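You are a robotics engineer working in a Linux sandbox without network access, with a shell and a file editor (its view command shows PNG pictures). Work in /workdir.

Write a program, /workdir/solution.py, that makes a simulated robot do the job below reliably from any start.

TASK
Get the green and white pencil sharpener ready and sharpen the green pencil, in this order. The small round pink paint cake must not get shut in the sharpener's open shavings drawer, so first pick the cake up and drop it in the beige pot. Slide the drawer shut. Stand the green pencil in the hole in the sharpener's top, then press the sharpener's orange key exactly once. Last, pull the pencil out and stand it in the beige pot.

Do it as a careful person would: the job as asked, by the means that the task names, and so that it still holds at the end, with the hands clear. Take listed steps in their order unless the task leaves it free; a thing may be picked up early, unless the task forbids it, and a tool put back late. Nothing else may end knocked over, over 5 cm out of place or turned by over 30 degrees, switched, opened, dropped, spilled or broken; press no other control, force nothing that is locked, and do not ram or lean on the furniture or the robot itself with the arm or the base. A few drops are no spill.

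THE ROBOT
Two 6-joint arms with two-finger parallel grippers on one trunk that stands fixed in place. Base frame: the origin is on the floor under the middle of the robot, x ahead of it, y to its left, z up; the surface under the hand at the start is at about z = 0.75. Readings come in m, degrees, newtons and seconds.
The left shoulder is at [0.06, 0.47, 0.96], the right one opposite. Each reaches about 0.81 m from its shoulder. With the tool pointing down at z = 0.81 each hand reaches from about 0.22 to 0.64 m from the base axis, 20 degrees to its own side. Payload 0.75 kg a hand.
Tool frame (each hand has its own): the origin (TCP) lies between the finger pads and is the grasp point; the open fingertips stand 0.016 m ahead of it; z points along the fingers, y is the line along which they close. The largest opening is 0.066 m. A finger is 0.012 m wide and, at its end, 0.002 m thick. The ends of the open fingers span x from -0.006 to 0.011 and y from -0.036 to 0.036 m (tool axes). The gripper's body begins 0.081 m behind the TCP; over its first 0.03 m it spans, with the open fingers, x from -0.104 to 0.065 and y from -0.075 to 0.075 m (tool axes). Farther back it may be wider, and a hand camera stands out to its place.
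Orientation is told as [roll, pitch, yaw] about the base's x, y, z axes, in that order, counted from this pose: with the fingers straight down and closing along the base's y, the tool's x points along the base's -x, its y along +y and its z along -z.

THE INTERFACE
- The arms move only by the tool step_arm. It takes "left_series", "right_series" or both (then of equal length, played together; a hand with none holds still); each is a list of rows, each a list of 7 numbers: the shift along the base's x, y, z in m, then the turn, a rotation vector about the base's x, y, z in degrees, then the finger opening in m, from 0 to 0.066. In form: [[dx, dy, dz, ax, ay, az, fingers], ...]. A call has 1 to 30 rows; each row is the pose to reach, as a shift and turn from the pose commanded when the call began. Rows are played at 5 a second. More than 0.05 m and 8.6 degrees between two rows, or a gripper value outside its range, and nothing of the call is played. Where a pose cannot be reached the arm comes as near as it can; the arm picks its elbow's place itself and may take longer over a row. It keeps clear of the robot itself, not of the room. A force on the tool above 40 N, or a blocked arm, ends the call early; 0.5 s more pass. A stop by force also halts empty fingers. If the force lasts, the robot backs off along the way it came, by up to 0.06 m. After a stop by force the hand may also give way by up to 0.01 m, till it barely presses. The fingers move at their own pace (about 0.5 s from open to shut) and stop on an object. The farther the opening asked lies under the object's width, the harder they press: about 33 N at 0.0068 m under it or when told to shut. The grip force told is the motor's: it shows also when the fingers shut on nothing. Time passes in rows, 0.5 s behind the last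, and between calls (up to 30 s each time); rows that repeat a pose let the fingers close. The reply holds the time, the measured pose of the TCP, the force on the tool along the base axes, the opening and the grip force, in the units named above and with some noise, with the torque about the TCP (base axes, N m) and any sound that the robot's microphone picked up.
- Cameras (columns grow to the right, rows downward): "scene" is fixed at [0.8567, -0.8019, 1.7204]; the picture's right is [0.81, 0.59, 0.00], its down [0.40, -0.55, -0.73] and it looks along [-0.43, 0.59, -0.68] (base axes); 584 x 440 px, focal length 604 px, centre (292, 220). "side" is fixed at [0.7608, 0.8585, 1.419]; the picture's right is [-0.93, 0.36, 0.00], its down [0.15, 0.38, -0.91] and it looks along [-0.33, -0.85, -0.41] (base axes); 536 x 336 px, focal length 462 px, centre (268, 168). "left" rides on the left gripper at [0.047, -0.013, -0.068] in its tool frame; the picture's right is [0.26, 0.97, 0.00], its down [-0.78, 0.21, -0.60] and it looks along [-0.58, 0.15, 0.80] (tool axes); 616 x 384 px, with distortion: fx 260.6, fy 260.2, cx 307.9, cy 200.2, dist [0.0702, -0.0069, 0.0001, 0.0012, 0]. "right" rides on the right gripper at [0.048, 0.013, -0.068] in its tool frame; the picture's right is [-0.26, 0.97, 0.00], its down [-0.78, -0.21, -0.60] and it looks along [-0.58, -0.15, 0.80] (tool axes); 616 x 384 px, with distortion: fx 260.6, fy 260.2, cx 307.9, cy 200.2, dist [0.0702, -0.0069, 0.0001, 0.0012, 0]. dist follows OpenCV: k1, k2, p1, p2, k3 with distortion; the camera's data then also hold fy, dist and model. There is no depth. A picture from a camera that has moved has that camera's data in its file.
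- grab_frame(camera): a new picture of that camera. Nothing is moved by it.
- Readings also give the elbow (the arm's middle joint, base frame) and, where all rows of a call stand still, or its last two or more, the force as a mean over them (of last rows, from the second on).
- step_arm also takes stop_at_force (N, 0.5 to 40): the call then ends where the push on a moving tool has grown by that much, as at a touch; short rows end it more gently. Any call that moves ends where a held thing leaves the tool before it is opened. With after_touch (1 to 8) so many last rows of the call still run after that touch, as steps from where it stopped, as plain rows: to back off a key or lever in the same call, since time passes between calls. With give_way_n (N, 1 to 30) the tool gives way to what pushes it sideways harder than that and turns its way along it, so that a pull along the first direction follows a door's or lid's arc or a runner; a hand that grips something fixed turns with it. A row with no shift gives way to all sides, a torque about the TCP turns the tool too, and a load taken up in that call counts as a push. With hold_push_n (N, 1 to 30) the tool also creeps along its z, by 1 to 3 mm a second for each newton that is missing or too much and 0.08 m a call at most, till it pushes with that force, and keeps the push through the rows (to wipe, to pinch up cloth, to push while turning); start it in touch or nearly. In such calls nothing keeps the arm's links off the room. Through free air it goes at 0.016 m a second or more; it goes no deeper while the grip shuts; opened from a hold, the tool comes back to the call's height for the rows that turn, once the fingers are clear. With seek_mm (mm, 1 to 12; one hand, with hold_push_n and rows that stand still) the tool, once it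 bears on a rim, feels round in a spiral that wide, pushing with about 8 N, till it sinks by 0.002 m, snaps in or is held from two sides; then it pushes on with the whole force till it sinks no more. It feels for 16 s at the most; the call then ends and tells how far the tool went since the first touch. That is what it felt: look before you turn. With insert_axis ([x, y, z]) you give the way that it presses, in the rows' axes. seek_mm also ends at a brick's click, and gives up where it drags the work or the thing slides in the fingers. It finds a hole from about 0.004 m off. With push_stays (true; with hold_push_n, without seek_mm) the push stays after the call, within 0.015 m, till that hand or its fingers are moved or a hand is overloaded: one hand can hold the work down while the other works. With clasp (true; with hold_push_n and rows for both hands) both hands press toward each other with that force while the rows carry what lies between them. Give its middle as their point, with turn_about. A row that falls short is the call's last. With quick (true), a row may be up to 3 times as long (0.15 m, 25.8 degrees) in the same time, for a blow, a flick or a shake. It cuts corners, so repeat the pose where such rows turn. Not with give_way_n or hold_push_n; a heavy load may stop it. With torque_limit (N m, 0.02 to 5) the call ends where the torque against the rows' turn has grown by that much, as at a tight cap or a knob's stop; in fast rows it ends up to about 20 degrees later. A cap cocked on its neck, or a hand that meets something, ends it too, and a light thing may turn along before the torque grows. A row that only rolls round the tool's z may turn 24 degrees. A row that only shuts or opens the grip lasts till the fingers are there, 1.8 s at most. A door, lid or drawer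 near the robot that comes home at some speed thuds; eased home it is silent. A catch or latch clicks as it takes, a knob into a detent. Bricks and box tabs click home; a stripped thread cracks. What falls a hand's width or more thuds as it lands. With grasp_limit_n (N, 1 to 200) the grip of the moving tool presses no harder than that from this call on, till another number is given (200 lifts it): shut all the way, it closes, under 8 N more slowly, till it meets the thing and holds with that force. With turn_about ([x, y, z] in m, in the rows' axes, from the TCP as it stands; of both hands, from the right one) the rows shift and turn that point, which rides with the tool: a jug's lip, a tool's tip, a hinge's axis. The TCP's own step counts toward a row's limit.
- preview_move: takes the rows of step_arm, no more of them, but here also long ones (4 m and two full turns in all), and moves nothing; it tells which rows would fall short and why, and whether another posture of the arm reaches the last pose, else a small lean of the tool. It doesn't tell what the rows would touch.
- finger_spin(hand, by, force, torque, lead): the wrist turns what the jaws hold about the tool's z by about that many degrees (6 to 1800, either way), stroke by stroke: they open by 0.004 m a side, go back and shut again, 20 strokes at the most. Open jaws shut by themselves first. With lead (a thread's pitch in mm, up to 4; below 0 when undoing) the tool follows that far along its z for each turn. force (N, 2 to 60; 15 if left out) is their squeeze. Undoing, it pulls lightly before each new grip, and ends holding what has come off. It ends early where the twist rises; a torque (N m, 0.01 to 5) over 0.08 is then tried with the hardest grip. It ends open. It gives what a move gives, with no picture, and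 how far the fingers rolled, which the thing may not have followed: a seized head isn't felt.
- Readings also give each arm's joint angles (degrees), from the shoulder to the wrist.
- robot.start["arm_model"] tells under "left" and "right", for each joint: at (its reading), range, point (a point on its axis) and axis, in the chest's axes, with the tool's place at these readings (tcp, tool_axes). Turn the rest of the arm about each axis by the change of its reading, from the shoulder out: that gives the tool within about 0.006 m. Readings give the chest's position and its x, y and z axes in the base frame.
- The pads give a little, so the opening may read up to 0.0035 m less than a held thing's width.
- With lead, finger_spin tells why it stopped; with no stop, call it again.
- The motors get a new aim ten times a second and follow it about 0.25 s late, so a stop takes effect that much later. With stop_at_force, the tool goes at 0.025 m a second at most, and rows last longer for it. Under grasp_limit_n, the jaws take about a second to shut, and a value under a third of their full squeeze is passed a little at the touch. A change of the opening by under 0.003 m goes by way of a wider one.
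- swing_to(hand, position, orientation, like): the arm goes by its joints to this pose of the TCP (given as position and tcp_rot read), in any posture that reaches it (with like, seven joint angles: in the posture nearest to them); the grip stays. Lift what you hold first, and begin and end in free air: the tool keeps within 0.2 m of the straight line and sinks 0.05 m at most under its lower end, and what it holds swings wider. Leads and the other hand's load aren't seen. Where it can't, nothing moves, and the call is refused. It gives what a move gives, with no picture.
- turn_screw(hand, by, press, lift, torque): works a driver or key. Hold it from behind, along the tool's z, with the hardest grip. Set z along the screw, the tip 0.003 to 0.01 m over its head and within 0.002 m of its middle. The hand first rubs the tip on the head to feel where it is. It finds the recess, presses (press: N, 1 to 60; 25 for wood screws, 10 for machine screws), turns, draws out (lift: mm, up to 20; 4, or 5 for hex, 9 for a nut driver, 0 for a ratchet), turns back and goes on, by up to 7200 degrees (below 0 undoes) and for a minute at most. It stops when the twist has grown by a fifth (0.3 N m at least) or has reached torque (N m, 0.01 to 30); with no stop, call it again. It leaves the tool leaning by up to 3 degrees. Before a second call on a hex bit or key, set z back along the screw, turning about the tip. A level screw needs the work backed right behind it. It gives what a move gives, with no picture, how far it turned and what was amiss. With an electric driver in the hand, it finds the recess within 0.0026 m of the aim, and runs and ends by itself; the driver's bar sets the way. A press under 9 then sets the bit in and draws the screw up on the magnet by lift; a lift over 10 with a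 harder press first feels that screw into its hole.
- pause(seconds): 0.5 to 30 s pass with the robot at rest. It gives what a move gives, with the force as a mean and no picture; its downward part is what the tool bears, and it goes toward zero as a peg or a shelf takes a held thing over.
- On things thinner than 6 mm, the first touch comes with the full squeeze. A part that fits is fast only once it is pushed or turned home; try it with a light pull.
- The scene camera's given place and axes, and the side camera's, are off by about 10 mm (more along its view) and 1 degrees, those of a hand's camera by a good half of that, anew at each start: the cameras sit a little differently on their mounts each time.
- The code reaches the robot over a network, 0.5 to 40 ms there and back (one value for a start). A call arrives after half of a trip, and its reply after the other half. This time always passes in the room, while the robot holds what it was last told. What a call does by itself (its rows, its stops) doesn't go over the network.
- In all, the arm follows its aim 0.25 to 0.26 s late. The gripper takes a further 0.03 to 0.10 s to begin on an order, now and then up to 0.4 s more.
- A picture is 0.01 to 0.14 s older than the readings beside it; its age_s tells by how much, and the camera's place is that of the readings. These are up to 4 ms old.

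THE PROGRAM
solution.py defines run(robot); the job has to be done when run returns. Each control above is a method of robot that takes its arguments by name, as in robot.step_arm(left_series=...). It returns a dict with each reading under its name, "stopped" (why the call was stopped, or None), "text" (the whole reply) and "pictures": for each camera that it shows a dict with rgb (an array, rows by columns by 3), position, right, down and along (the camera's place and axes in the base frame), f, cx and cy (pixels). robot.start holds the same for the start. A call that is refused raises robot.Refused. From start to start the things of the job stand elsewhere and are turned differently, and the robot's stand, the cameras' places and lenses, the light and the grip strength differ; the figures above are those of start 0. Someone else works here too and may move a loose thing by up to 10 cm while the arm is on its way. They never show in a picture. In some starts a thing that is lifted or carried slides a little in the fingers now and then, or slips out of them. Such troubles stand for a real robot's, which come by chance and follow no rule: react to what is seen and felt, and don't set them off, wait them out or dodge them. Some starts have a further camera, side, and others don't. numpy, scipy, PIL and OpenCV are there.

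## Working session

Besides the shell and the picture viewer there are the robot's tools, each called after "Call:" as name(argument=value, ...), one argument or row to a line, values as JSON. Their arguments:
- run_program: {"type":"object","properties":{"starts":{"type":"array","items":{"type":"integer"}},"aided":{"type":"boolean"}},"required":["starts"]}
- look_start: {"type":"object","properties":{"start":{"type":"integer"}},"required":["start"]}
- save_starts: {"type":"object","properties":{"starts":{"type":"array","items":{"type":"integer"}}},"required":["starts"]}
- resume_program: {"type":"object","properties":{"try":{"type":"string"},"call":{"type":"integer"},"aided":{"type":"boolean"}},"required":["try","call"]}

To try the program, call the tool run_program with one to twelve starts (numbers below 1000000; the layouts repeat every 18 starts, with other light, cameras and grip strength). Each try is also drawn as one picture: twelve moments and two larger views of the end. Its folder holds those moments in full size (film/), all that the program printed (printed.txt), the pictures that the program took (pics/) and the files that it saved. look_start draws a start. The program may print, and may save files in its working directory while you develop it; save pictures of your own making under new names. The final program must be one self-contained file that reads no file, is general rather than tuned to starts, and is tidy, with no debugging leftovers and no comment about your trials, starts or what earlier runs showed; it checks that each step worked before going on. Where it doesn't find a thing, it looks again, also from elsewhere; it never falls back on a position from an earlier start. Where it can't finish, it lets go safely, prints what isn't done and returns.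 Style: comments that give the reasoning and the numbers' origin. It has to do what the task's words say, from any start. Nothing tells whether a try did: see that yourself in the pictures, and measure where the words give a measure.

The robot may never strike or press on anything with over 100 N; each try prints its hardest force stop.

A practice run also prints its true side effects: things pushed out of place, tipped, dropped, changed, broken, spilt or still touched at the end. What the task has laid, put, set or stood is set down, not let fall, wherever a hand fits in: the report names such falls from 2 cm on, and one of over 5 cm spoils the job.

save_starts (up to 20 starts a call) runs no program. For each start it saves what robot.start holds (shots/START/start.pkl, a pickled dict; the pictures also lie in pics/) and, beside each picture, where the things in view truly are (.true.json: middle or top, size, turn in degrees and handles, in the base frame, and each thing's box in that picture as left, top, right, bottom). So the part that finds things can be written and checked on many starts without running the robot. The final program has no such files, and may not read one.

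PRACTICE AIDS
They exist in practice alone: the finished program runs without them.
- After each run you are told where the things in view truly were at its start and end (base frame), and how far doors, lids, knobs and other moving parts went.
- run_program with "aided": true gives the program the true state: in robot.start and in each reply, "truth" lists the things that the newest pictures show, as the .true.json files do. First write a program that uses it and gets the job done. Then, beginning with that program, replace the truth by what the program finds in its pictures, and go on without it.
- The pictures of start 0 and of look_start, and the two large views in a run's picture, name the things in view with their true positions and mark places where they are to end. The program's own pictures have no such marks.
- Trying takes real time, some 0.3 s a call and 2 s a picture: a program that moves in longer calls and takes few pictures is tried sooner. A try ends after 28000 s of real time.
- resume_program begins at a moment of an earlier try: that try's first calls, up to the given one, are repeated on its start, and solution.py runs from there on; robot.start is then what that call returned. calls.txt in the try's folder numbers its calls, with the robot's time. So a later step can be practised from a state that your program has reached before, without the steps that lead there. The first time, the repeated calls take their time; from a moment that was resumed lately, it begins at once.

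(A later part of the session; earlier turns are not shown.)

```bash
cd /workdir; cat src/a_* src/b_* src/c_*
```

```text
from collections import namedtuple
from contextlib import suppress
from itertools import product

import cv2
import numpy as np
from scipy.ndimage import (binary_closing, binary_dilation, binary_opening, distance_transform_edt, find_objects,
                           label, uniform_filter)
from scipy.optimize import least_squares
from scipy.spatial import cKDTree
from scipy.spatial.transform import Rotation

# ----------------------------------------------------------------------------
# Geometry helpers. Lengths in m, angles in degrees, a pose is (position, axes).
# ----------------------------------------------------------------------------
UP = np.array([0.0, 0.0, 1.0])
FINGERS_DOWN = np.diag([-1.0, 1.0, -1.0])   # tool axes at roll = pitch = yaw = 0


def rot_z(angle):
    c, s = np.cos(np.radians(angle)), np.sin(np.radians(angle))
    return np.array([[c, -s, 0.0], [s, c, 0.0], [0.0, 0.0, 1.0]])


def rot_y(angle):
    c, s = np.cos(np.radians(angle)), np.sin(np.radians(angle))
    return np.array([[c, 0.0, s], [0.0, 1.0, 0.0], [-s, 0.0, c]])


def rot_x(angle):
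    c, s = np.cos(np.radians(angle)), np.sin(np.radians(angle))
    return np.array([[1.0, 0.0, 0.0], [0.0, c, -s], [0.0, s, c]])


def to_matrix(rotvec):
    return cv2.Rodrigues(np.radians(np.asarray(rotvec, float)))[0]


def to_rotvec(matrix):
    return Rotation.from_matrix(matrix).as_rotvec(degrees=True)


def norm(v):
    return float(np.linalg.norm(v))


def unit(v):
    return np.asarray(v, float) / np.linalg.norm(v)


def wrap(angle):
    return (angle + 180.0) % 360.0 - 180.0


def heading(v):
    return float(np.degrees(np.arctan2(v[1], v[0])))


def level(angle):
    """The horizontal unit vector with this heading."""
    return rot_z(angle)[:, 0]


def at_height(point, z):
    return np.array([point[0], point[1], z])


def angle_between(a, b):
    return float(np.degrees(np.arccos(np.clip(unit(a) @ unit(b), -1.0, 1.0))))


def turn_between(axes, other_axes):
    return norm(to_rotvec(axes @ other_axes.T))


def shortest_turn(a, b):
    """The smallest rotation that takes direction a to direction b."""
    axis = np.cross(unit(a), unit(b))
    return to_matrix(axis / (norm(axis) + 1e-12) * angle_between(a, b))


def tool_axes(yaw, tilt=0.0, lean=0.0):
    """Fingers down, swung forward (toward heading yaw) by tilt and sideways by lean."""
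    return rot_z(yaw) @ rot_x(lean) @ rot_y(180.0 - tilt)


# ----------------------------------------------------------------------------
# Kinematics: waist, shoulder, elbow, forearm roll, wrist pitch, wrist roll.
# All functions take one posture or an array of them.
# ----------------------------------------------------------------------------
def turning(angles, first, second):
    """Rotation matrices that turn axis `first` toward axis `second`."""
    a = np.radians(angles)
    m = np.zeros(np.shape(a) + (3, 3))
    m[..., 3 - first - second, 3 - first - second] = 1.0
    m[..., first, first] = m[..., second, second] = np.cos(a)
    m[..., second, first], m[..., first, second] = np.sin(a), -np.sin(a)
    return m


class Kinematics:
    """One arm, with its measures taken from the robot's own arm model."""

    def __init__(self, start, side):
        model = start["arm_model"][side]
        point = np.array(model["point"])
        # The left arm counts its three roll joints the other way round; joint 2 is a dummy.
        self.signs = np.array([-1, 1, 1, -1, 1, -1]) if side == "left" else np.ones(6)
        self.limits = np.delete(np.array(model["range"]), 2, axis=0)
        self.shoulder = np.array(start["chest position"]) + point[1]
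        self.upper, self.fore = norm(point[3] - point[1]), norm(point[5] - point[3])
        self.hand = norm(model["tcp"] - point[5])
        self.crank = np.degrees(np.arctan2(0.06, 0.3))    # the upper arm is 0.3 m long with a 0.06 m dog-leg
        # Behind the shoulders are the robot's own posts, which the arm would dodge in its own way.
        self.limits[0] = -97.0, 97.0
        # The elbow is used neither nearly straight nor so folded that the hand is at the arm's own foot.
        self.limits[2] = self.crank + 14.0, 165.0

    def from_reading(self, angles):
        return np.delete(np.array(angles, float), 2) * self.signs

    def links(self, q):
        """Elbow, wrist, TCP and tool axes."""
        q = np.asarray(q, float)
        waist = turning(q[..., 0], 0, 1)
        elbow = self.shoulder + self.upper * (waist @ turning(q[..., 1] + self.crank, 2, 0))[..., 2]
        fore = waist @ turning(q[..., 1] + q[..., 2], 2, 0)
        wrist = elbow + self.fore * fore[..., 2]
        axes = fore @ turning(q[..., 3], 0, 1) @ turning(q[..., 4], 2, 0) @ turning(q[..., 5], 0, 1)
        return elbow, wrist, wrist + self.hand * axes[..., 2], axes

    def forward(self, q):
        return self.links(q)[2:]

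    def inverse(self, pos, axes, roll=0.0):
        """Elbow-up posture with the forearm roll nearest to `roll`; out of reach, the arm is straight."""
        w = pos - self.hand * axes[..., 2] - self.shoulder
        d = np.clip(np.linalg.norm(w, axis=-1), 0.05, self.upper + self.fore - 1e-6)
        chord = np.degrees(np.arctan2(np.hypot(w[..., 0], w[..., 1]), w[..., 2]))
        at_shoulder = np.degrees(np.arccos((self.upper ** 2 + d * d - self.fore ** 2) / (2 * self.upper * d)))
        at_wrist = np.degrees(np.arccos((self.fore ** 2 + d * d - self.upper ** 2) / (2 * self.fore * d)))
        waist = np.degrees(np.arctan2(w[..., 1], w[..., 0]))
        shoulder = chord - at_shoulder - self.crank
        m = np.swapaxes(turning(waist, 0, 1) @ turning(chord + at_wrist, 2, 0), -1, -2) @ axes
        fore_roll = np.degrees(np.arctan2(m[..., 1, 2], m[..., 0, 2]))
        pitch = np.degrees(np.arccos(np.clip(m[..., 2, 2], -1.0, 1.0)))
        hand_roll = np.degrees(np.arctan2(m[..., 2, 1], -m[..., 2, 0]))
        flip = np.abs(wrap(fore_roll - roll)) > 90.0
        return np.stack([waist, shoulder, chord + at_wrist - shoulder, wrap(fore_roll + 180.0 * flip),
                         np.where(flip, -pitch, pitch), wrap(hand_roll + 180.0 * flip)], -1)

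    def room(self, q):
        """Degrees left to the nearest end of a joint's useful range."""
        return np.minimum(q - self.limits[:, 0], self.limits[:, 1] - q).min(-1)

# ----------------------------------------------------------------------------
# Pictures and where they were taken from
# ----------------------------------------------------------------------------
class View:
    """One picture with its lens and its (correctable) pose."""

    def __init__(self, picture):
        self.rgb = np.ascontiguousarray(np.asarray(picture["rgb"])[..., :3], dtype=np.uint8)
        self.pos = np.array(picture["position"], float)
        u, _, vt = np.linalg.svd(np.column_stack([picture["right"], picture["down"], picture["along"]]))
        self.axes = u @ vt
        self.f = float(picture["f"])
        self.lens = np.array([[self.f, 0.0, picture["cx"]],
                              [0.0, picture.get("fy", self.f), picture["cy"]],
                              [0.0, 0.0, 1.0]])
        self.dist = np.array(picture.get("dist", np.zeros(5)), float)
        self.located = False     # True once the pose comes from the table's weave
        self.bare = None         # then: the cells of the weave that the picture shows
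        self.taken = None        # of a hand's picture: joint readings, and its given pose in the tool frame

    def project(self, points):
        """Pixels of points; what is behind or far beside the camera lands outside the picture."""
        c = (np.asarray(points, float) - self.pos) @ self.axes
        depth = np.maximum(c[..., 2], 1e-4)
        x, y = c[..., 0] / depth, c[..., 1] / depth
        k1, k2, p1, p2, k3 = self.dist
        r2 = np.minimum(x * x + y * y, 3.0)
        radial = 1.0 + r2 * (k1 + r2 * (k2 + r2 * k3))
        near = r2 < 3.0
        u = x * radial + near * (2 * p1 * x * y + p2 * (r2 + 2 * x * x))
        v = y * radial + near * (p1 * (r2 + 2 * y * y) + 2 * p2 * x * y)
        return np.stack([u * self.lens[0, 0] + self.lens[0, 2], v * self.lens[1, 1] + self.lens[1, 2]], -1)

    def rays(self, pixels):
        pixels = np.asarray(pixels, float)
        flat = cv2.undistortPointsIter(pixels.reshape(-1, 1, 2), self.lens, self.dist, None, None,
                                       (cv2.TERM_CRITERIA_COUNT, 12, 0)).reshape(-1, 2)
        d = np.column_stack([flat, np.ones(len(flat))]) @ self.axes.T
        return (d / np.linalg.norm(d, axis=1, keepdims=True)).reshape(pixels.shape[:-1] + (3,))

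    def on_plane(self, pixels, z):
        """Where the rays of these pixels meet the level plane at height z."""
        d = self.rays(pixels)
        return self.pos + d * ((z - self.pos[2]) / np.minimum(d[..., 2:], -0.02))

    def shows(self, points, margin=0.0):
        uv = self.project(points)
        size = np.array(self.rgb.shape[1::-1]) - 1.0
        return ((uv >= margin) & (uv <= size - margin)).all(-1)

    def sample(self, points, image, outside=0.0):
        """The image's values at the pixels of a 2-d array of points."""
        uv = np.clip(self.project(points), -1e4, 1e4).astype(np.float32)
        return cv2.remap(image, uv[..., 0], uv[..., 1], cv2.INTER_LINEAR, borderValue=outside)

    def pixel_size(self, point):
        """Metres that one pixel spans at this point."""
        return float((np.asarray(point) - self.pos) @ self.axes[:, 2]) / self.f


def plane_grid(x_range, y_range, z, step):
    x, y = np.meshgrid(np.arange(*x_range, step), np.arange(*y_range, step), indexing="ij")
    return np.stack([x, y, np.full_like(x, z)], -1)


# The table top is woven cane: a square lattice of dark holes that runs along the base's axes.
WEAVE_PITCH = np.array([0.0145, 0.0133])    # hole to hole along x and y, measured against known things
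WEAVE_Z = 0.744                              # it lies under 6 mm of glass
CELL_SAMPLES = 10                           # samples across one cell for its fingerprint
MAP_FIRST, MAP_SHAPE = np.array([0, -56]), (72, 84)   # cells: about x 0 to 1.04 m, y -0.74 to 0.37 m


class Weave:
    """Finds a camera's true pose from the weave.

    The readings are centimetres and degrees off, and the hole allows a few millimetres. The lattice
    tells a camera's tilt, turn, height and its place within a cell; no two cells of the weave look
    quite alike, so comparing them with a map gathered from this run's own pictures tells which cell.
    """

    def __init__(self):
        self.prints = np.zeros(MAP_SHAPE + (CELL_SAMPLES ** 2,), np.float32)
        self.origin = None

    def locate(self, view, doubt):
        """Corrects the view's pose, looking up to `doubt` cells away. Leaves it as it is on failure.

        With no doubt, the pose has to be good to a third of a cell and a degree already.
        """
        pos, axes = view.pos, view.axes
        for _ in range(2):      # after a large turn, the holes are found better a second time
            fit = self._fit_lattice(view)
            if fit is None or fit[2] < 1.0:
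                break
        view.located = fit is not None and self._match_cells(view, *fit[:2], doubt)
        if not doubt and (norm(view.pos - pos) > 0.005 or turn_between(view.axes, axes) > 1.0):
            view.located = False
        if not view.located:
            view.pos, view.axes = pos, axes
        return view.located

    @staticmethod
    def _hole_pixels(view):
        """Dark spots of a hole's size in the picture laid flat on the table."""
        step = 0.0012
        reach = min(3.0 * (view.pos[2] - WEAVE_Z), 1.2)      # farther off the view is too flat
        coarse = plane_grid((0.15, 0.85), (-0.6, 0.3), WEAVE_Z, 0.01)
        seen = coarse[view.shows(coarse) & (np.linalg.norm(coarse - view.pos, axis=-1) < reach + 0.1)]
        if len(seen) < 30:
            return np.zeros((0, 2))
        low, high = seen.min(0) - 0.01, seen.max(0) + 0.01
        grid = plane_grid((low[0], high[0]), (low[1], high[1]), WEAVE_Z, step)
        flat = view.sample(grid, cv2.GaussianBlur(view.rgb[..., 0].astype(np.float32), (0, 0), 0.6))
        fine, wide = cv2.GaussianBlur(flat, (0, 0), 1.8), cv2.GaussianBlur(flat, (0, 0), 3.6)
        dark = (wide - fine) / (wide + 20.0)
        inside = cv2.erode((flat > 0).astype(np.uint8), np.ones((11, 11)), borderValue=0) > 0
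        i, j = np.nonzero((dark == cv2.dilate(dark, np.ones((7, 7)))) & (dark > 0.07) & inside)
        peak = dark[i, j]
        di = 0.5 * (dark[i - 1, j] - dark[i + 1, j]) / (dark[i - 1, j] + dark[i + 1, j] - 2 * peak - 1e-9)
        dj = 0.5 * (dark[i, j - 1] - dark[i, j + 1]) / (dark[i, j - 1] + dark[i, j + 1] - 2 * peak - 1e-9)
        return view.project(grid[i, j] + step * np.column_stack([di, dj, 0 * di]))

    def _fit_lattice(self, view):
        """Turns and lifts the view till the holes form the lattice.

        Returns the holes' cells, the lattice's phase and how many degrees the view was turned.
        """
        pixels = self._hole_pixels(view)
        if len(pixels) < 25:
            return None
        rays = view.rays(pixels)

        def cells(change):
            d = rays @ to_matrix(change[:3]).T
            drop = WEAVE_Z - view.pos[2] - 0.01 * change[3]
            return (view.pos[:2] + d[:, :2] * (drop / np.minimum(d[:, 2:], -0.02))) / WEAVE_PITCH

        # First by the steps between neighbours, which needs no numbering of the holes.
        change = np.zeros(4)
        for tolerance in (0.3, 0.2, 0.15):
            at = cells(change)
            tree, pairs = cKDTree(at), []
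            for step in ((1, 0), (0, 1)):
                ahead, neighbour = tree.query(at + step)
                in_row = np.nonzero((ahead < tolerance) & (tree.query(at - step)[0] < tolerance))[0]
                pairs.append(np.column_stack([in_row, neighbour[in_row], np.tile(step, (len(in_row), 1))]))
            pairs = np.vstack(pairs)
            if len(pairs) < 20:
                return None

            def step_errors(c):
                at = cells(c)
                return (at[pairs[:, 1]] - at[pairs[:, 0]] - pairs[:, 2:]).ravel()

            change = least_squares(step_errors, change, loss="soft_l1", f_scale=0.05, xtol=1e-4).x
        # Then by the holes' places in the whole lattice.
        holes = np.unique(pairs[:, :2])
        for _ in range(2):
            at = cells(change)[holes]
            phase = np.angle(np.exp(2j * np.pi * at).mean(0)) / (2 * np.pi)
            index = np.round(at - phase)
            fit = least_squares(lambda c: (cells(c)[holes] - index - c[4:]).ravel(), np.r_[change, phase],
                                loss="cauchy", f_scale=0.08, xtol=1e-5)
            change, phase = fit.x[:4], fit.x[4:]
        good = np.abs(fit.fun.reshape(-1, 2)).max(1) < 0.12
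        if good.sum() < 50 or good.mean() < 0.6:
            return None
        view.axes = to_matrix(change[:3]) @ view.axes
        view.pos = view.pos + UP * 0.01 * change[3]
        return index[good].astype(int), phase, norm(change)

    def _match_cells(self, view, index, phase, doubt):
        """Shifts the view by the whole cells at which its fingerprints fit the map; adds them to it."""
        if self.origin is not None:
            whole = np.round(self.origin - phase).astype(int)
            index, phase = index - whole, phase + whole
        index = index[((index - MAP_FIRST > doubt) & (index - MAP_FIRST < np.array(MAP_SHAPE) - 1 - doubt)).all(1)]
        if len(index) < 20:
            return False
        across = (np.arange(CELL_SAMPLES) + 0.5) / CELL_SAMPLES - 0.5
        offsets = np.stack(np.meshgrid(across, across, indexing="ij"), -1).reshape(-1, 2)
        xy = (index[:, None] + phase + offsets) * WEAVE_PITCH
        blur = max(0.3, 0.0005 / np.median([view.pixel_size(at_height(p, WEAVE_Z)) for p in xy[::5, 0]]))
        image = cv2.GaussianBlur(view.rgb[..., 1].astype(np.float32), (0, 0), blur)
        looks = view.sample(np.dstack([xy, np.full(xy.shape[:2], WEAVE_Z)]), image)
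        looks = (looks - looks.mean(1, keepdims=True)) / (looks.std(1, keepdims=True) + 1e-3)
        # A fingerprint is what sets a cell apart from the mean of its neighbours.
        i, j = (index - MAP_FIRST).T
        sheet, filled = np.zeros_like(self.prints), np.zeros(MAP_SHAPE, np.float32)
        sheet[i, j], filled[i, j] = looks, 1.0
        prints = looks - uniform_filter(sheet, (3, 3, 1))[i, j] / uniform_filter(filled, 3)[i, j, None]
        prints /= np.linalg.norm(prints, axis=1, keepdims=True) + 1e-3

        shift = (0, 0)
        if self.origin is None:
            self.origin = phase
        elif doubt:
            length = np.linalg.norm(self.prints, axis=-1) + 1e-6
            scores = {}
            for a in range(-doubt, doubt + 1):
                for b in range(-doubt, doubt + 1):
                    likeness = (self.prints[i + a, j + b] * prints).sum(1) / length[i + a, j + b]
                    scores[a, b] = likeness.sum() / np.sqrt(max((length[i + a, j + b] > 0.01).sum(), 15))
            second, best = sorted(scores.values())[-2:]
            # The best of the wrong shifts scores about 1, the right one 4 to 10.
            if best < 2.0 or best < 1.6 * second:
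                return False
            shift = max(scores, key=scores.get)
        view.pos = view.pos + at_height((shift + self.origin - phase) * WEAVE_PITCH, 0.0)
        view.bare = np.zeros(MAP_SHAPE, bool)
        view.bare[i + shift[0], j + shift[1]] = True
        if doubt:
            self.prints[i + shift[0], j + shift[1]] += prints
        return True

    def shows_bare(self, view, points):
        """Whether the view shows bare weave behind these points, so that nothing can be at them."""
        behind = view.pos + (points - view.pos) * ((view.pos[2] - WEAVE_Z) / (view.pos[2] - points[..., 2:]))
        cell = np.round(behind[..., :2] / WEAVE_PITCH - self.origin).astype(int) - MAP_FIRST
        cell = np.clip(cell, 0, np.array(MAP_SHAPE) - 1)
        return view.bare[cell[..., 0], cell[..., 1]] & (points[..., 2] < view.pos[2])
```

```bash
cd /workdir; cat src/d_* src/f_*
```

```text
# ----------------------------------------------------------------------------
# Moving an arm to true poses
# ----------------------------------------------------------------------------
OPEN = 0.066
ROW_SHIFT, ROW_TURN = 0.047, 8.2      # a little under what one row may hold
# A joint rests this many degrees short of its aim, on the side it came from (measured at the readings).
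FRICTION = np.array([0.12, 1.15, 0.45, 0.15, 0.27, 0.15])

# The hand as balls (x, y, z, radius) in the tool frame, measured in the other hand's camera.
# A finger's y counts outward from its pad. The radii hold some millimetres for the arm's errors.
FINGER_BALLS = np.array([(x * side, y, z, radius) for x, y, z, radius in (
    (0.004, 0.001, 0.014, 0.002), (0.006, 0.004, 0.002, 0.005), (0.011, 0.009, -0.018, 0.011),
    (0.017, 0.014, -0.043, 0.017), (0.010, 0.015, -0.065, 0.022)) for side in (1, -1)])
BODY_BALLS = np.array([(-0.004, y, -0.087, 0.030) for y in (-0.06, -0.03, 0.0, 0.03, 0.06)]       # finger rail
                      + [(0.053, y, -0.083, 0.020) for y in (-0.014, 0.014)]                      # small camera
                      + [(-0.095, 0.0, -0.118, 0.038), (-0.05, 0.0, -0.125, 0.028)]               # box on its back
                      + [(-0.008, 0.0, -0.125, 0.038), (0.0, 0.0, -0.16, 0.045)])                 # motors
TIP_BALLS = 8       # the first so many balls of both fingers may come down to the table
TIP_AHEAD, TIP_HALF_WIDTH = 0.016, 0.006
FLARE = 0.4         # from its end a finger widens by this much a length, to either side and at its back


class Setback(Exception):
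    """Something did not go as planned; the step is begun anew from what is seen."""


class Arm:
    """Moves one arm by its true joint angles.

    A reading is the true angle less a fixed offset of up to some degrees. The offsets, and how the
    camera sits on the hand, are fitted to the pictures that the weave has located.
    """

    def __init__(self, robot, side):
        self.robot, self.side, self.other = robot, side, None
        self.told = Kinematics(robot.start, side)       # the arm as the readings have it
        self.kin = Kinematics(robot.start, side)        # the arm where it truly stands
        self.offsets = np.zeros(6)
        self.mount = np.zeros(6)        # camera's shift (mm) and turn, in its own axes
        self.shots = []                 # for each located picture: how it was taken, and its true pose
        self.push = np.array([-FRICTION, FRICTION])     # extra aim that a joint needs going down / up
        self.aim = None                 # the commanded pose, known exactly after anchor()
        self.opening = OPEN
        self.clicks = 0                 # how many of this arm's moves have made something click
        self.load = np.zeros((0, 4))    # balls of what the hand holds
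        self.read(robot.start)
        first = View(robot.start["pictures"][side])
        self.place(first)
        self.camera_in_tool = first.taken[1:]

    def read(self, reply):
        side = self.side
        self.width = reply[side + "_grip_width"]
        self.reading = self.told.from_reading(reply[side + "_joint angles"])
        # The pose is told more finely than the joints; use it wherever it fixes them well.
        if abs(self.reading[4]) > 12.0 and self.reading[2] > 22.0:
            axes = Rotation.from_euler("xyz", reply[side + "_tcp_rot"], degrees=True).as_matrix() @ FINGERS_DOWN
            self.reading = self.told.inverse(np.array(reply[side + "_position"]), axes, self.reading[3])

    @property
    def q(self):
        return self.reading + self.offsets

    @property
    def pose(self):
        return self.kin.forward(self.q)

    def solve(self, pos, axes):
        return self.kin.inverse(np.asarray(pos, float), axes, self.q[3])

    def room(self, q):
        return self.kin.room(q - self.offsets)

    def balls(self, q, opening, loaded=True):
        """Centres and radii of balls that cover the arm in these postures."""
        fingers = (FINGER_BALLS + [0.0, opening / 2.0, 0.0, 0.0])[:, None] * [[1, 1, 1, 1], [1, -1, 1, 1]]
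        hand = np.vstack([fingers.reshape(-1, 4), BODY_BALLS, self.load[:None if loaded else 0]])
        elbow, wrist, pos, axes = self.kin.links(q)
        forearm = elbow[..., None, :] + np.linspace(0.0, 1.0, 6)[:, None] * (wrist - elbow)[..., None, :]
        centres = np.concatenate([pos[..., None, :] + hand[:, :3] @ np.swapaxes(axes, -1, -2), forearm], -2)
        return centres, np.r_[hand[:, 3], [0.05] * 6]

    def gap_to_other(self, centres, radii):
        """The least room between these balls and the other arm as it stands."""
        their, their_radii = self.other.balls(self.other.q, self.other.width)
        distance = np.linalg.norm(centres[..., None, :] - their, axis=-1)
        return (distance - their_radii - radii[:, None]).min((-1, -2))

    # -- calibration ---------------------------------------------------------
    def _camera(self, readings, pos_in_tool, axes_in_tool, offsets, shift, mount):
        pos, axes = self.told.forward(readings + offsets)
        camera_axes = axes @ axes_in_tool
        camera_pos = pos + shift + (axes @ pos_in_tool[..., None])[..., 0] + camera_axes @ mount[:3] / 1000.0
        return camera_pos, camera_axes @ to_matrix(mount[3:])

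    def place(self, view):
        """Gives a picture of this hand the pose that the calibration has for it."""
        if view.taken is None:
            pos, axes = self.told.forward(self.reading)
            view.taken = self.reading.copy(), axes.T @ (view.pos - pos), axes.T @ view.axes
        view.pos, view.axes = self._camera(*view.taken, self.offsets, self.kin.shoulder - self.told.shoulder,
                                           self.mount)

    def calibrate(self, view):
        """Fits the joints' offsets, the shoulder's place and the camera's mount, with one more picture."""
        self.shots.append((*view.taken, view.pos, view.axes))
        *taken, seen_pos, seen_axes = (np.array(column) for column in zip(*self.shots))
        # A picture is good to about 0.5 mm and 0.1 degrees; the newest are nearest to the work at hand.
        weight = np.ones((len(self.shots), 1))
        weight[-2:] = 1.5
        spread = np.r_[[2.5] * 6, 20.0, 20.0, 4.0, [5.0] * 3, [0.4] * 3]      # what is to be expected of each

        def errors(x):
            pos, axes = self._camera(*taken, x[:6], x[6:9] / 1000.0, x[9:])
            turn = to_rotvec(seen_axes @ np.swapaxes(axes, 1, 2))
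            return np.r_[(weight * np.hstack([(seen_pos - pos) / 0.0005, turn / 0.1])).ravel(), x / spread]

        start = np.r_[self.offsets, 1000.0 * (self.kin.shoulder - self.told.shoulder), self.mount]
        x = least_squares(errors, start, loss="soft_l1", f_scale=2.0).x
        self.offsets, self.kin.shoulder, self.mount = x[:6], self.told.shoulder + x[6:9] / 1000.0, x[9:]

    # -- motion --------------------------------------------------------------
    def _rest_aim(self, readings):
        """The aim that leaves the joints at these readings with no pull against their friction."""
        wrist = self.told.links(readings)[1]
        reach = np.linalg.norm((wrist - self.told.shoulder)[..., :2], axis=-1)
        # The arm's weight sags the shoulder by 1.1 degrees at 0.38 m of reach and 1.75 at 0.55 m.
        return readings - np.array([0, -0.2, 0.25, 0, 0.15, 0]) - reach[..., None] * np.array([0, 3.55, 0, 0, 0, 0])

    def anchor(self):
        """Rows count from the commanded pose, which no reading tells; swing_to sets it outright."""
        aim = self._rest_aim(self.reading)
        pos, axes = self.told.forward(aim)
        angles = Rotation.from_matrix(axes @ FINGERS_DOWN).as_euler("xyz", degrees=True)
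        like = np.insert(aim * self.told.signs, 2, 0.0)
        self.aim = pos, axes
        with suppress(self.robot.Refused):      # then this aim is still the best guess
            self.read(self.robot.swing_to(hand=self.side, position=pos.tolist(), orientation=angles.tolist(),
                                          like=like.tolist()))

    def _step(self, rows):
        reply = self.robot.step_arm(**{self.side + "_series": rows})
        self.read(reply)
        self.other.read(reply)
        self.clicks += "click" in str(reply.get("heard"))
        if reply["stopped"]:
            self.aim = self.told.forward(self.reading)      # a stop sets the command to the reading
            raise Setback(reply["stopped"])

    def _play(self, aims):
        """Sends these joint aims as rows, with rows put in between wherever a step is too long."""
        if self.aim is None:
            self.anchor()
        poses, last = [], self.told.inverse(*self.aim, aims[0][3])
        for aim in aims:
            for count in range(1, 40):
                pos, axes = self.told.forward(np.linspace(last, aim, count + 1))
                pos[0], axes[0] = poses[-1] if poses else self.aim
                turns = np.linalg.norm(to_rotvec(axes[1:] @ np.swapaxes(axes[:-1], 1, 2)), axis=1)
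                if np.linalg.norm(np.diff(pos, axis=0), axis=1).max() < ROW_SHIFT and turns.max() < ROW_TURN:
                    break
            poses += zip(pos[1:], axes[1:])
            last = aim
        while poses:
            # A call's turn is one rotation vector, so it has to stay well under a half turn.
            turns = to_rotvec(np.array([axes for _, axes in poses[:30]]) @ self.aim[1].T)
            count = int(np.argmax(np.r_[np.linalg.norm(turns, axis=1) > 150.0, True]))
            rows = [[*(pos - self.aim[0]).tolist(), *turn.tolist(), self.opening]
                    for (pos, _), turn in zip(poses[:count], turns)]
            self._step(rows)
            self.aim, poses = poses[count - 1], poses[count:]

    def follow(self, path, learn=True, relax=True):
        """Goes through these true postures, one a row, each joint aimed beyond its friction."""
        path = np.asarray(path) - self.offsets
        steps = np.diff(np.vstack([self.reading, path]), axis=0)
        way = np.clip(steps / 0.03, -1.0, 1.0)
        extra = np.where(way > 0, self.push[1], self.push[0]) * np.abs(way)
        aims = self._rest_aim(path) + extra
        # Two rows let the joints arrive; taking the extra off again keeps them from creeping on.
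        self._play([*aims, aims[-1], aims[-1]] + [self._rest_aim(path[-1])] * relax)
        if np.abs(path[-1] - self.reading).max() > 6.0:     # friction and a firm push explain half of this
            self.aim = None
            raise Setback("the %s arm did not get where it was sent" % self.side)
        if learn:
            short = np.clip(path[-1] - self.reading, -0.4, 0.4) * (np.abs(way[-1]) == 1.0)
            self.push[(way[-1] > 0).astype(int), np.arange(6)] += 0.6 * short
            self.push = np.clip(self.push, [-FRICTION - 0.6, FRICTION - 0.7], [-FRICTION + 0.7, FRICTION + 0.6])

    def joint_path(self, start, goal, step=0.035):
        """A straight path in the joints, eased at both ends, in rows of at most `step` at the TCP."""
        pos, axes = self.kin.forward(np.linspace(start, goal, 12))
        turn = np.linalg.norm(to_rotvec(axes[1:] @ np.swapaxes(axes[:-1], 1, 2)), axis=1).sum()
        rows = max(np.linalg.norm(np.diff(pos, axis=0), axis=1).sum() / step, turn / (200.0 * step),
                   np.abs(goal - start).max() / 9.0)
        share = np.linspace(0.0, 1.0, int(np.ceil(1.25 * rows)) + 2)[1:, None]
        return start + (goal - start) * (0.5 * share + 0.25 * (1.0 - np.cos(np.pi * share)))

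    def line_path(self, pos, axes, step):
        """A path that takes the TCP straight to this pose."""
        here, now = self.pose
        turn = to_rotvec(axes @ now.T)
        share = np.linspace(0.0, 1.0, int(max(norm(pos - here) / step, norm(turn) / 4.0)) + 2)[1:, None]
        return self.solve(here + (pos - here) * share, Rotation.from_rotvec(turn * share, degrees=True).as_matrix() @ now)

    def move_line(self, pos, axes=None, step=0.015, **how):
        self.follow(self.line_path(np.asarray(pos, float), self.pose[1] if axes is None else axes, step), **how)

    def settle(self, pos, axes, tolerance=0.0012, point=np.zeros(3), tries=6, **how):
        """Nudges the arm till this point of the tool is where the pose has it (one tolerance, or one an axis)."""
        for _ in range(tries):
            here, now = self.pose
            if norm((pos + axes @ point - here - now @ point) / tolerance) < 1.0 and turn_between(axes, now) < 1.0:
                return
            self.move_line(pos, axes, step=0.008, **how)

    def grip(self, opening):
        self.opening = float(opening)
        self._step([[0.0] * 6 + [self.opening]] * 2)


# ----------------------------------------------------------------------------
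# What the arms have to keep clear of
# ----------------------------------------------------------------------------
SLAB_AHEAD, SLAB_TOP = 0.125, 0.84      # the plate that carries the arms ends this far ahead of the shoulders
CLUTTER_LOW, CLUTTER_SHAPE, VOXEL = np.array([0.25, -0.7, TABLE + 0.01]), (60, 100, 15), 0.01


def rectangle_distance(x, y, x_range, half_width):
    """Signed distance in the plane from a rectangle that is symmetric in y."""
    dx, dy = np.maximum(x_range[0] - x, x - x_range[1]), np.abs(y) - half_width
    return np.hypot(np.maximum(dx, 0.0), np.maximum(dy, 0.0)) + np.minimum(np.maximum(dx, dy), 0.0)


class Room:
    """The things of the job as exact shapes, and all else as far as the pictures outline it."""

    def __init__(self):
        self.slab = 0.06 + SLAB_AHEAD
        self.cake = self.pot = self.sharpener = self.pencil = None
        self.voxels = CLUTTER_LOW + VOXEL * np.moveaxis(np.indices(CLUTTER_SHAPE), 0, -1)
        self.empty = np.zeros(CLUTTER_SHAPE, bool)
        self.table_end = -np.inf
        self.to_clutter = None

    def _uprights(self, points):
        """For each upright shape: its name, the points' distances from its outline, and its top."""
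        def round_distance(centre):
            return np.linalg.norm((points - centre)[..., :2], axis=-1)

        yield "slab", points[..., 0] - self.slab, SLAB_TOP
        if self.cake is not None:
            yield "cake", round_distance(self.cake) - CAKE_RADIUS, self.cake[2]
        if self.pot is not None:
            yield "pot", np.abs(round_distance(self.pot) - POT_RADIUS + 0.002) - 0.002, POT_RIM
        if self.sharpener is not None:
            hole, front, drawer = self.sharpener
            x, y = (points - hole) @ front, (points - hole) @ np.cross(UP, front)
            yield "body", rectangle_distance(x, y, (-0.05, 0.05), 0.042), 0.825
            yield "top", round_distance(hole) - TOP_RADIUS, SHARPENER_TOP
            yield "key", round_distance(hole + KEY_OFFSET * front) - 0.007, KEY_TOP
            yield "drawer", np.abs(rectangle_distance(x, y, (0.0, 0.053 + drawer), 0.034)) - 0.001, 0.793
            yield "tab", rectangle_distance(x - drawer, y, (TAB_END - TAB_LENGTH, TAB_END), 0.014), TAB_TOP

    def gap(self, centres, radii, skip=()):
        """The least room that a set of balls has, leaving out the things named in `skip`."""
        z = centres[..., 2]
        distance = z - TABLE
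        distance[..., :TIP_BALLS] += 0.02
        for name, beside, top in self._uprights(centres):
            if name not in skip:
                distance = np.minimum(distance, np.hypot(np.maximum(beside, 0.0), np.maximum(z - top, 0.0)))
        if self.pencil is not None and "pencil" not in skip:
            tip, along = self.pencil
            nearest = tip + np.clip((centres - tip) @ along, 0.0, PENCIL_LENGTH)[..., None] * along
            distance = np.minimum(distance, np.linalg.norm(centres - nearest, axis=-1) - PENCIL_RADIUS)
        return (distance - radii).min(-1)

    def carve(self, weave, view):
        """Space through which a picture shows bare weave is empty."""
        self.empty |= weave.shows_bare(view, self.voxels)
        columns = np.nonzero(view.bare.any(0))[0] + MAP_FIRST[1] + weave.origin[1]
        self.table_end = max(self.table_end, columns.max() * WEAVE_PITCH[1] - 0.02)
        self.to_clutter = None

    def clutter(self, centres, radii):
        """How deep, in voxels, a set of balls reaches into space that was not seen to be empty."""
        if self.to_clutter is None:
            doubtful = ~self.empty & (self.voxels[..., 1] < self.table_end)
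            for name, beside, _ in self._uprights(self.voxels[:, :, :1]):
                doubtful &= beside > (POT_INNER if name in ("pot", "drawer") else 0.015)
            doubtful = binary_opening(doubtful, np.ones((2, 2, 1)))
            # Things stand on the table, and jut out over their feet by 2 cm at most.
            doubtful = np.pad(doubtful & binary_dilation(doubtful[:, :, :1], np.ones((5, 5, 1))), 6)
            self.to_clutter = distance_transform_edt(~doubtful) * VOXEL + (not doubtful.any())
        index = np.round((centres - CLUTTER_LOW) / VOXEL).astype(int) + 6
        index = np.clip(index, 0, np.array(self.to_clutter.shape) - 1)
        return np.maximum(radii + VOXEL - self.to_clutter[tuple(np.moveaxis(index, -1, 0))], 0.0).sum(-1) / VOXEL
```

```bash
cd /workdir; cat src/e_*
```

```text
# ----------------------------------------------------------------------------
# Finding the things. Their sizes are measured on the things themselves.
# ----------------------------------------------------------------------------
TABLE = 0.75
WORK_LOW, WORK_HIGH = np.array([0.14, -0.52, TABLE]), np.array([0.80, 0.28, 1.15])   # what the hands can reach

CAKE_RADIUS, CAKE_HEIGHT, PAINT_RADIUS = 0.021, 0.012, 0.018      # the paint lies in a white pan
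POT_RADIUS, POT_INNER, POT_RIM, POT_FLOOR = 0.040, 0.036, 0.850, 0.756
PENCIL_LENGTH, PENCIL_RADIUS, PENCIL_CONE = 0.170, 0.0035, 0.0175  # green but for the bare wood cone
SHARPENER_TOP, TOP_RADIUS, HOLE_BOTTOM, HOLE_RADIUS = 0.866, 0.038, 0.823, 0.0055
KEY_OFFSET, KEY_TOP, KEY_TRAVEL = 0.028, 0.872, 0.003             # the key is on the drawer's side of the hole
TAB_END, TAB_LENGTH, TAB_TOP = 0.066, 0.012, 0.783                # the shut drawer's white tab, from the hole

Pencil = namedtuple("Pencil", "tip along")      # `along` points from the tip to the blunt end
Sharpener = namedtuple("Sharpener", "hole front drawer")    # `drawer`: how far it stands out along `front`


def in_workspace(points):
    return ((points > WORK_LOW) & (points < WORK_HIGH)).all(-1)


def channels(view):
    return np.moveaxis(view.rgb.astype(np.float32), -1, 0)


def nearest_to_rays(origins, rays):
    across = np.eye(3) - rays[:, :, None] * rays[:, None, :]
    return np.linalg.solve(across.sum(0) + 1e-9 * np.eye(3), (across @ origins[..., None]).sum(0))[:, 0]


# -- the cake ------------------------------------------------------------------
def pinkness(view):
    red, green, blue = channels(view)
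    return (np.minimum(red, blue) - green) / (red + 20.0)     # paint 0.3 to 0.4; the red ink pad is under 0.15


def whiteness(view):
    red, _, blue = channels(view)
    blue, red = blue / np.percentile(blue, 99.5), red / np.percentile(red, 99.5)    # takes out the colour cast
    return blue * (blue > 0.78 * red)       # the weave has 0.5 to 0.7 of blue to one of red


def round_spots(view, image, least):
    """The ray and the solid angle of each whole, elliptic patch in which the image exceeds `least`."""
    spots = []
    for outline in cv2.findContours((image > least).astype(np.uint8), cv2.RETR_EXTERNAL, cv2.CHAIN_APPROX_NONE)[0]:
        if len(outline) < 16 or outline.min() == 0 or (outline.max(0) + 1 >= image.shape[::-1]).any():
            continue
        rays = view.rays(outline[:, 0])
        ray = unit(rays.mean(0))
        flat = (rays / (rays @ ray)[:, None] @ shortest_turn(UP, ray))[:, :2].astype(np.float32) * view.f
        middle, size, _ = cv2.fitEllipse(flat)
        if abs(cv2.contourArea(flat) / (np.pi / 4.0 * size[0] * size[1] + 1e-9) - 1.0) < 0.06:
            # The outline runs through the middle of the outermost pixels.
            spots.append((shortest_turn(UP, ray) @ unit([*middle, view.f]),
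                          np.pi / 4.0 * (size[0] + 0.7) * (size[1] + 0.7) / view.f ** 2))
    return spots


def find_cake(views, height=None):
    """The middle of the cake's top: from two pictures or more, or from one if its height is known.

    A cake that has fallen on its face shows its white pan instead of the paint.
    """
    for colour, least, radius in ((pinkness, 0.17, PAINT_RADIUS), (whiteness, 0.75, CAKE_RADIUS)):
        spots = [(view.pos, *spot) for view in views for spot in round_spots(view, colour(view), least)]
        if not spots:
            continue
        origins, rays, angles = (np.array(column) for column in zip(*spots))
        if height is None:
            guesses = [nearest_to_rays(origins[[a, b]], rays[[a, b]]) for a in range(len(spots)) for b in range(a)
                       if norm(origins[a] - origins[b]) > 0.05]
        else:
            guesses = origins + rays * ((height - origins[:, 2:]) / np.minimum(rays[:, 2:], -0.02))
        best = np.zeros(len(spots), bool)
        for top in guesses:
            distance = np.linalg.norm(top - origins, axis=1)
            size = np.sqrt(angles * distance ** 2 / (np.pi * np.abs(rays[:, 2]) + 1e-9)) / radius
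            agree = (np.linalg.norm(np.cross(top - origins, rays), axis=1) < 0.003) & (np.abs(size - 1.0) < 0.2)
            if in_workspace(top) and top[2] < POT_RIM and agree.sum() > best.sum():
                best, found = agree, top
        if height is not None and best.any():
            return found
        if best.sum() >= 2:
            return nearest_to_rays(origins[best], rays[best])
    return None


# -- the pot and the sharpener: circles at known heights -------------------------
def rings(flat, radius, count=24):
    """For each pixel, the values at `count` places on a circle round it."""
    pad = int(radius) + 1
    wide = np.pad(flat, pad, constant_values=np.nan)
    corners = pad + np.round([radius * level(angle)[:2] for angle in np.arange(count) * 360.0 / count]).astype(int)
    return np.array([wide[i:i + flat.shape[0], j:j + flat.shape[1]] for i, j in corners])


def brighter(flat, step, bright, dark, contrast=0.08):
    """The share of a circle on which the ring of one radius is brighter than the other, less the opposite."""
    first, second = rings(flat, bright / step), rings(flat, dark / step)
    return np.nan_to_num(np.clip((first - second) / (contrast * (first + 0.05)), -1.0, 1.0)).mean(0)


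def best_place(views, z, score, step, near=None, within=0.006):
    """The place at height z where score(flat picture, step) is best over all pictures, and that sum."""
    low, high = (WORK_LOW - 0.04, WORK_HIGH + 0.04) if near is None else (near - within - 0.045, near + within + 0.045)
    grid = plane_grid((low[0], high[0]), (low[1], high[1]), z, step)
    total = np.zeros(grid.shape[:2], np.float32)
    for view in views:
        blue = channels(view)[2]        # the weave is orange, so pale things stand out best in blue
        flat = view.sample(grid, blue / np.percentile(blue, 99.5), outside=np.nan)
        seen = np.isfinite(flat)
        if seen.any() and view.pos[2] > z + 0.04:       # seen edge-on, the plane shows nothing
            part = find_objects(seen.astype(np.uint8))[0]
            total[part] += np.maximum(score(flat[part], step), 0.0)
    if near is not None:
        total *= np.abs(grid - near).max(-1) <= within
    return grid[np.unravel_index(total.argmax(), total.shape)], total.max()


def rim_score(flat, step, contrast=0.3):
    """The pot's rim is paler than the wall inside it and than most of what is outside it."""
    radius = (POT_RADIUS + POT_INNER) / 2.0
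    return np.minimum(brighter(flat, step, radius, radius - 0.005, contrast),
                      brighter(flat, step, radius, radius + 0.005, contrast) + 0.3)


def likeliest_pot(views, least):
    """The place most like the pot's mouth in the pictures that score over `least` there, and by how much."""
    def mouth(flat, step):
        wall = rings(flat, (POT_INNER - 0.005) / step)
        rough = np.nan_to_num(np.abs(wall - np.roll(wall, 1, 0))).mean(0) / (np.nan_to_num(wall).mean(0) + 0.05)
        # The whole rim scores 1 and the weave by chance up to 0.8, but its roughness is 0.4 and the wall's 0.15.
        return rim_score(flat, step, 0.08) - np.maximum(rough - 0.2, 0.0) - least

    return best_place(views, POT_RIM, mouth, 0.0015)


def find_pot(views):
    """The middle of the pot's rim, if a picture shows nearly all of it."""
    place, score = likeliest_pot(views, 0.65)
    return best_place(views, POT_RIM, rim_score, 0.0007, place)[0] if score > 0.12 else None


def pot_is_at(view, pot):
    """Whether the pot's pale outline is where it was. This holds up from low angles, where the rim is lost."""
    away = pot - view.pos
    edge = np.degrees(np.arccos(max(-POT_RADIUS / (norm(away[:2]) + 1e-6), -1.0)))
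    # The outline as (angle, height): the far side of the rim, the two flanks and the near side of the foot.
    outline = [(angle, 1.0) for angle in np.linspace(-edge, edge, 14)]
    if edge < 180.0:
        outline += product((-edge, edge), np.linspace(-0.7, 0.7, 5))
        outline += [(angle, -1.0) for angle in np.linspace(edge, 360.0 - edge, 8)[1:-1]]
    shifts = plane_grid((-0.024, 0.025), (-0.024, 0.025), 0.0, 0.0015).reshape(-1, 3)
    blue = channels(view)[2]
    smooth = cv2.morphologyEx(blue, cv2.MORPH_OPEN, np.ones((5, 5))) / np.percentile(blue, 99.5)   # weave goes dark
    half = (POT_RIM - TABLE - 0.004) / 2.0      # its foot is rounded

    def shell(more):
        points = [(POT_RADIUS + more) * level(heading(away) + angle) + (height * (half + more) - half) * UP
                  for angle, height in outline]
        return view.sample(pot + shifts[:, None] + points, smooth, np.nan)

    score = np.nan_to_num(np.clip((shell(-0.002) - shell(0.002)) / 0.2, -1.0, 1.0)).mean(1)
    return score.max() > 0.6 and norm(shifts[score > score.max() - 0.03].mean(0)) < 0.005


def find_cake_in_pot(view, pot):
    """Where the cake lies in the pot, from a picture taken down into it: by its paint, or else by its pan."""
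    top = POT_FLOOR + CAKE_HEIGHT
    floor = plane_grid((pot[0] - POT_INNER, pot[0] + POT_INNER), (pot[1] - POT_INNER, pot[1] + POT_INNER), top, 0.001)
    red, green, _ = channels(view)
    # In the pot's shade the paint is dark red and scores 0.6 here; the beige walls stay under 0.3.
    paint = view.sample(floor, (red - green) / (red + 10.0)) > 0.42
    paint &= np.linalg.norm((floor - pot)[..., :2], axis=-1) < POT_INNER
    if paint.sum() > 100:
        return floor[paint].mean(0)

    def pan(flat, step):
        return brighter(flat, step, CAKE_RADIUS - 0.0015, CAKE_RADIUS + 0.002)

    place, score = best_place([view], top, pan, 0.001, at_height(pot, top), POT_INNER - CAKE_RADIUS)
    return place if score > 0.65 else None


def find_hole(views, near=None):
    """The middle of the sharpener's top: a grey spot with nothing but white for 2 cm round it."""
    def spot(flat, step):
        white = np.minimum(*((rings(flat, radius / step) > 0.7).mean(0) for radius in (0.010, 0.018)))
        grey = brighter(flat, step, HOLE_RADIUS + 0.002, HOLE_RADIUS - 0.002)
        return grey * np.clip((white - 0.6) / 0.2, 0.0, 1.0) - 0.4

    # The lit side of the hole is as white as the top, so the top's edge tells the middle better.
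    def edge(flat, step):
        return np.maximum(brighter(flat, step, TOP_RADIUS - 0.001, TOP_RADIUS + 0.001, 0.5), 0.0) ** 2

    place, score = best_place(views, SHARPENER_TOP, spot, 0.0015, near, 0.012)
    return best_place(views, SHARPENER_TOP, edge, 0.0004, place)[0] if score > 0.25 else None


def find_key(views, hole):
    """The horizontal direction from the hole to the orange key, which is the way the drawer opens."""
    angles = np.arange(0.0, 360.0, 1.0)
    ways = np.array([level(angle) for angle in angles])
    points = at_height(hole, KEY_TOP - 0.003) + ways[:, None] * (KEY_OFFSET + np.linspace(-0.004, 0.004, 5))[:, None]
    total = np.zeros(len(angles))
    for view in views:
        red, _, blue = channels(view)
        orange = view.sample(points, np.clip((red - blue) / (red + 1.0) - 0.1, 0.0, 0.2) * (red > 0.6 * red.max()))
        if np.median(view.sample(points, whiteness(view))) > 0.7:
            total += orange.mean(1)
    total = uniform_filter(total, 28, mode="wrap")      # the key spans 28 degrees
    return ways[total.argmax()] if total.max() > 0.05 else None


def find_drawer(views, hole, front):
    """How far the drawer stands out, and the direction `front` made more exact; by its white tab."""
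    out = np.arange(0.04, 0.14, 0.0005)
    side = np.arange(-0.03, 0.0301, 0.0005)
    grid = at_height(hole, TAB_TOP) + out[:, None, None] * front + side[:, None] * np.cross(UP, front)
    total = np.zeros(grid.shape[:2])
    length, half = int(TAB_LENGTH / 0.0005), 26     # the tab is 0.026 m wide
    for view in views:
        white = np.clip(view.sample(grid, whiteness(view)), 0.3, 0.8) - 0.3
        tab = np.roll(uniform_filter(white, (length - 4, 2 * half - 4)), length // 2, 0)
        before = np.roll(uniform_filter(white, (8, 2 * half - 4)), -6, 0)
        beside = np.roll(uniform_filter(white, (length - 4, 8)), length // 2, 0)
        beside = np.maximum(np.roll(beside, half + 6, 1), np.roll(beside, -half - 6, 1))
        total += np.maximum(2.0 * tab - before - beside, 0.0) ** 2 * view.shows(grid, 3)
    total *= ((out > TAB_END - 0.008) & (out < TAB_END + 0.062))[:, None] & (np.abs(side) < 0.012)
    i, j = np.unravel_index(total.argmax(), total.shape)
    if total[i, j] < 0.25:
        return None
    return out[i] - TAB_END, unit(at_height(grid[i, j] - hole, 0.0))


def find_sharpener(views, near=None):
    hole = find_hole(views, near)
    front = None if hole is None else find_key(views, hole)
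    drawer = None if front is None else find_drawer(views, hole, front)
    return drawer and Sharpener(hole, drawer[1], drawer[0])


# -- the pencil ------------------------------------------------------------------
GREEN = 0.22        # greenness of the pencil is 0.3 to 0.6, that of the teal sharpener under 0.2


def is_lying(pencil):
    return abs(pencil.along[2]) < 0.35


def greenness(view):
    red, green, blue = channels(view)
    return np.maximum(green - np.maximum(red, blue), 0.0) / (green + 20.0)


def green_points(views, images):
    """Points in space that are green in two pictures or more, with the number of pictures."""
    masks = [(image > GREEN).astype(np.uint8) for image in images]
    points, votes = [], []
    for view, mask in zip(views, masks):
        inside = cv2.distanceTransform(mask, cv2.DIST_L2, 3)
        ridge = np.argwhere((inside > 0) & (inside >= cv2.dilate(inside, np.ones((3, 3)))))[:, ::-1]
        if len(ridge) == 0:
            continue
        rays = view.rays(ridge[::len(ridge) // 40 + 1])
        tries = view.pos + rays[:, None] * np.arange(1.5, 0.05, -0.002)[:, None]     # of equals, the lowest wins
        within, count = in_workspace(tries), np.zeros(tries.shape[:2])
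        if not within.any():
            continue
        for other, other_mask in zip(views, masks):
            if norm(other.pos - view.pos) > 0.04:
                count += other.sample(tries, other_mask) * within
        points += list(tries[np.arange(len(rays)), count.argmax(1)][count.max(1) > 0])
        votes += list(count.max(1)[count.max(1) > 0])
    return np.array(points), np.array(votes)


def fit_green_line(views, images, middle, along, scatter):
    """Moves a line onto the middle of the green stripe in all pictures; None if they do not fix it."""
    stations, offsets = np.arange(-0.1, 0.1, 0.005), np.linspace(-0.01, 0.01, 41)
    origins, rays, normals = [], [], []
    for view, image in zip(views, images):
        normal = unit(np.cross(along, middle - view.pos))
        grid = middle + stations[:, None, None] * along + offsets[:, None] * normal
        green = view.sample(grid, image)
        weight = np.clip(green - 0.3 * GREEN, 0.0, 0.7 * GREEN)
        width = weight.sum(1) / (0.7 * GREEN) * (offsets[1] - offsets[0])
        whole = view.shows(grid).all(1) & (green.max(1) > GREEN) & (width > 0.004) & (width < 0.011)
        if whole.sum() >= 4:
            centres = (grid * weight[..., None]).sum(1)[whole] / weight.sum(1)[whole, None]
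            origins += [view.pos] * len(centres)
            rays += list(centres - view.pos)
            normals.append(normal)
    if len(normals) < 2 or np.abs(np.array(normals) @ np.array(normals).T).min() > np.cos(np.radians(15.0)):
        return None
    across = shortest_turn(UP, along)[:, :2]

    def misses(x):
        normal = np.cross(rays, along + across @ x[2:])
        distance = ((np.array(origins) - middle - across @ x[:2]) * normal).sum(1) / np.linalg.norm(normal, axis=1)
        return distance / scatter

    x = least_squares(misses, np.zeros(4), loss="cauchy", x_scale=[0.001, 0.001, 0.01, 0.01]).x
    return middle + across @ x[:2], unit(along + across @ x[2:])


def find_green_stick(views):
    """The two ends of as much of the pencil's green as can be seen, wherever it is."""
    images = [greenness(view) for view in views]
    points, votes = green_points(views, images)
    if len(points) < 10:
        return None
    random, best = np.random.default_rng(0), np.zeros(len(points), bool)
    for a, b in random.choice(points, (300, 2), p=votes / votes.sum()):
        if norm(a - b) > 0.03:
            near = np.linalg.norm(np.cross(points - a, unit(b - a)), axis=1) < 0.005
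            near &= np.linalg.norm(points - a, axis=1) < PENCIL_LENGTH
            best = near if votes[near].sum() > votes[best].sum() else best
    if best.sum() < 8:
        return None
    line = points[best].mean(0), np.linalg.svd(points[best] - points[best].mean(0), full_matrices=False)[2][0]
    for scatter in (0.004, 0.0015, 0.0006, 0.0004):     # ever stricter with stripes that do not fit
        line = line and fit_green_line(views, images, *line, scatter)
    if line is None:
        return None
    axis = line[0] + np.arange(-0.17, 0.17, 0.001)[:, None] * line[1]
    # A picture taken along the pencil smears its ends, so it does not count here.
    green = [view.sample(axis[None], image)[0] * (20.0 < angle_between(line[0] - view.pos, line[1]) < 160.0)
             for view, image in zip(views, images)]
    # Fingers may hide up to 4 cm of it.
    runs = label(binary_closing(binary_opening(np.max(green, 0) > GREEN, np.ones(3)), np.ones(41)))[0]
    if not runs.any():
        return None
    ends = axis[runs == np.bincount(runs)[1:].argmax() + 1][[0, -1]]
    return ends if 0.05 < norm(ends[1] - ends[0]) < PENCIL_LENGTH else None


def cone_score(views, end, outward):
    """How much paler it is just beyond this end of the green than to either side, summed over pictures."""
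    total = 0.0
    for view in views:
        beside = unit(np.cross(outward, end - view.pos))
        grid = end + np.linspace(0.002, 0.008, 7)[:, None, None] * outward + np.arange(-9, 10)[:, None] * 0.001 * beside
        if view.shows(grid).all() and view.sample(np.array([[end - 0.004 * outward]]), greenness(view))[0, 0] > GREEN:
            blue = np.log(view.sample(grid, channels(view)[2]) + 20.0)
            total += blue[:, 8:11].mean() - np.percentile(np.c_[blue[:, :5], blue[:, -5:]], 70)
    return total


def find_pencil(views):
    """The pencil, lying with its cone in sight or standing in something."""
    ends = find_green_stick(views)
    if ends is None:
        return None
    ends = ends[np.argsort(ends[:, 2])]
    along = unit(ends[1] - ends[0])
    # The cone scores about 0.4 a picture, the weave -0.1.
    lower, upper = cone_score(views, ends[0], -along), cone_score(views, ends[1], along)
    if along[2] > 0.6:
        return Pencil(ends[1] - along * PENCIL_LENGTH, along)
    if norm(ends[1] - ends[0]) < 0.1 or max(lower, upper) < 0.5 or abs(lower - upper) < 1.0:
        return None
    return Pencil(ends[0] - along * PENCIL_CONE, along) if lower > upper else Pencil(ends[1] + along * PENCIL_CONE, -along)


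def pencil_is_at(view, pencil, grip):
    """Whether a close picture shows the pencil still lying on its line, and green round the grip point."""
    green = greenness(view)
    pixels = np.argwhere(green > 1.3 * GREEN)[::5, ::-1]
    round_grip = view.sample((grip + np.linspace(-0.015, 0.015, 13)[:, None] * pencil.along)[None], green)
    if len(pixels) == 0 or (round_grip > GREEN).mean() < 0.5:
        return False
    # For each green ray: how far it misses the pencil's line, and where along the pencil.
    rays, offset = view.rays(pixels), view.pos - pencil.tip
    normal = np.cross(rays, pencil.along)
    miss = np.abs(normal @ offset) / np.linalg.norm(normal, axis=1)
    station = (np.cross(rays, offset) * normal).sum(1) / (normal ** 2).sum(1)
    on_pencil = (miss < (0.0055 if is_lying(pencil) else 0.008)) & (station > PENCIL_CONE - 0.008) & (station < PENCIL_LENGTH + 0.008)
    return on_pencil.sum() > 0.93 * (miss < 0.02).sum()
```

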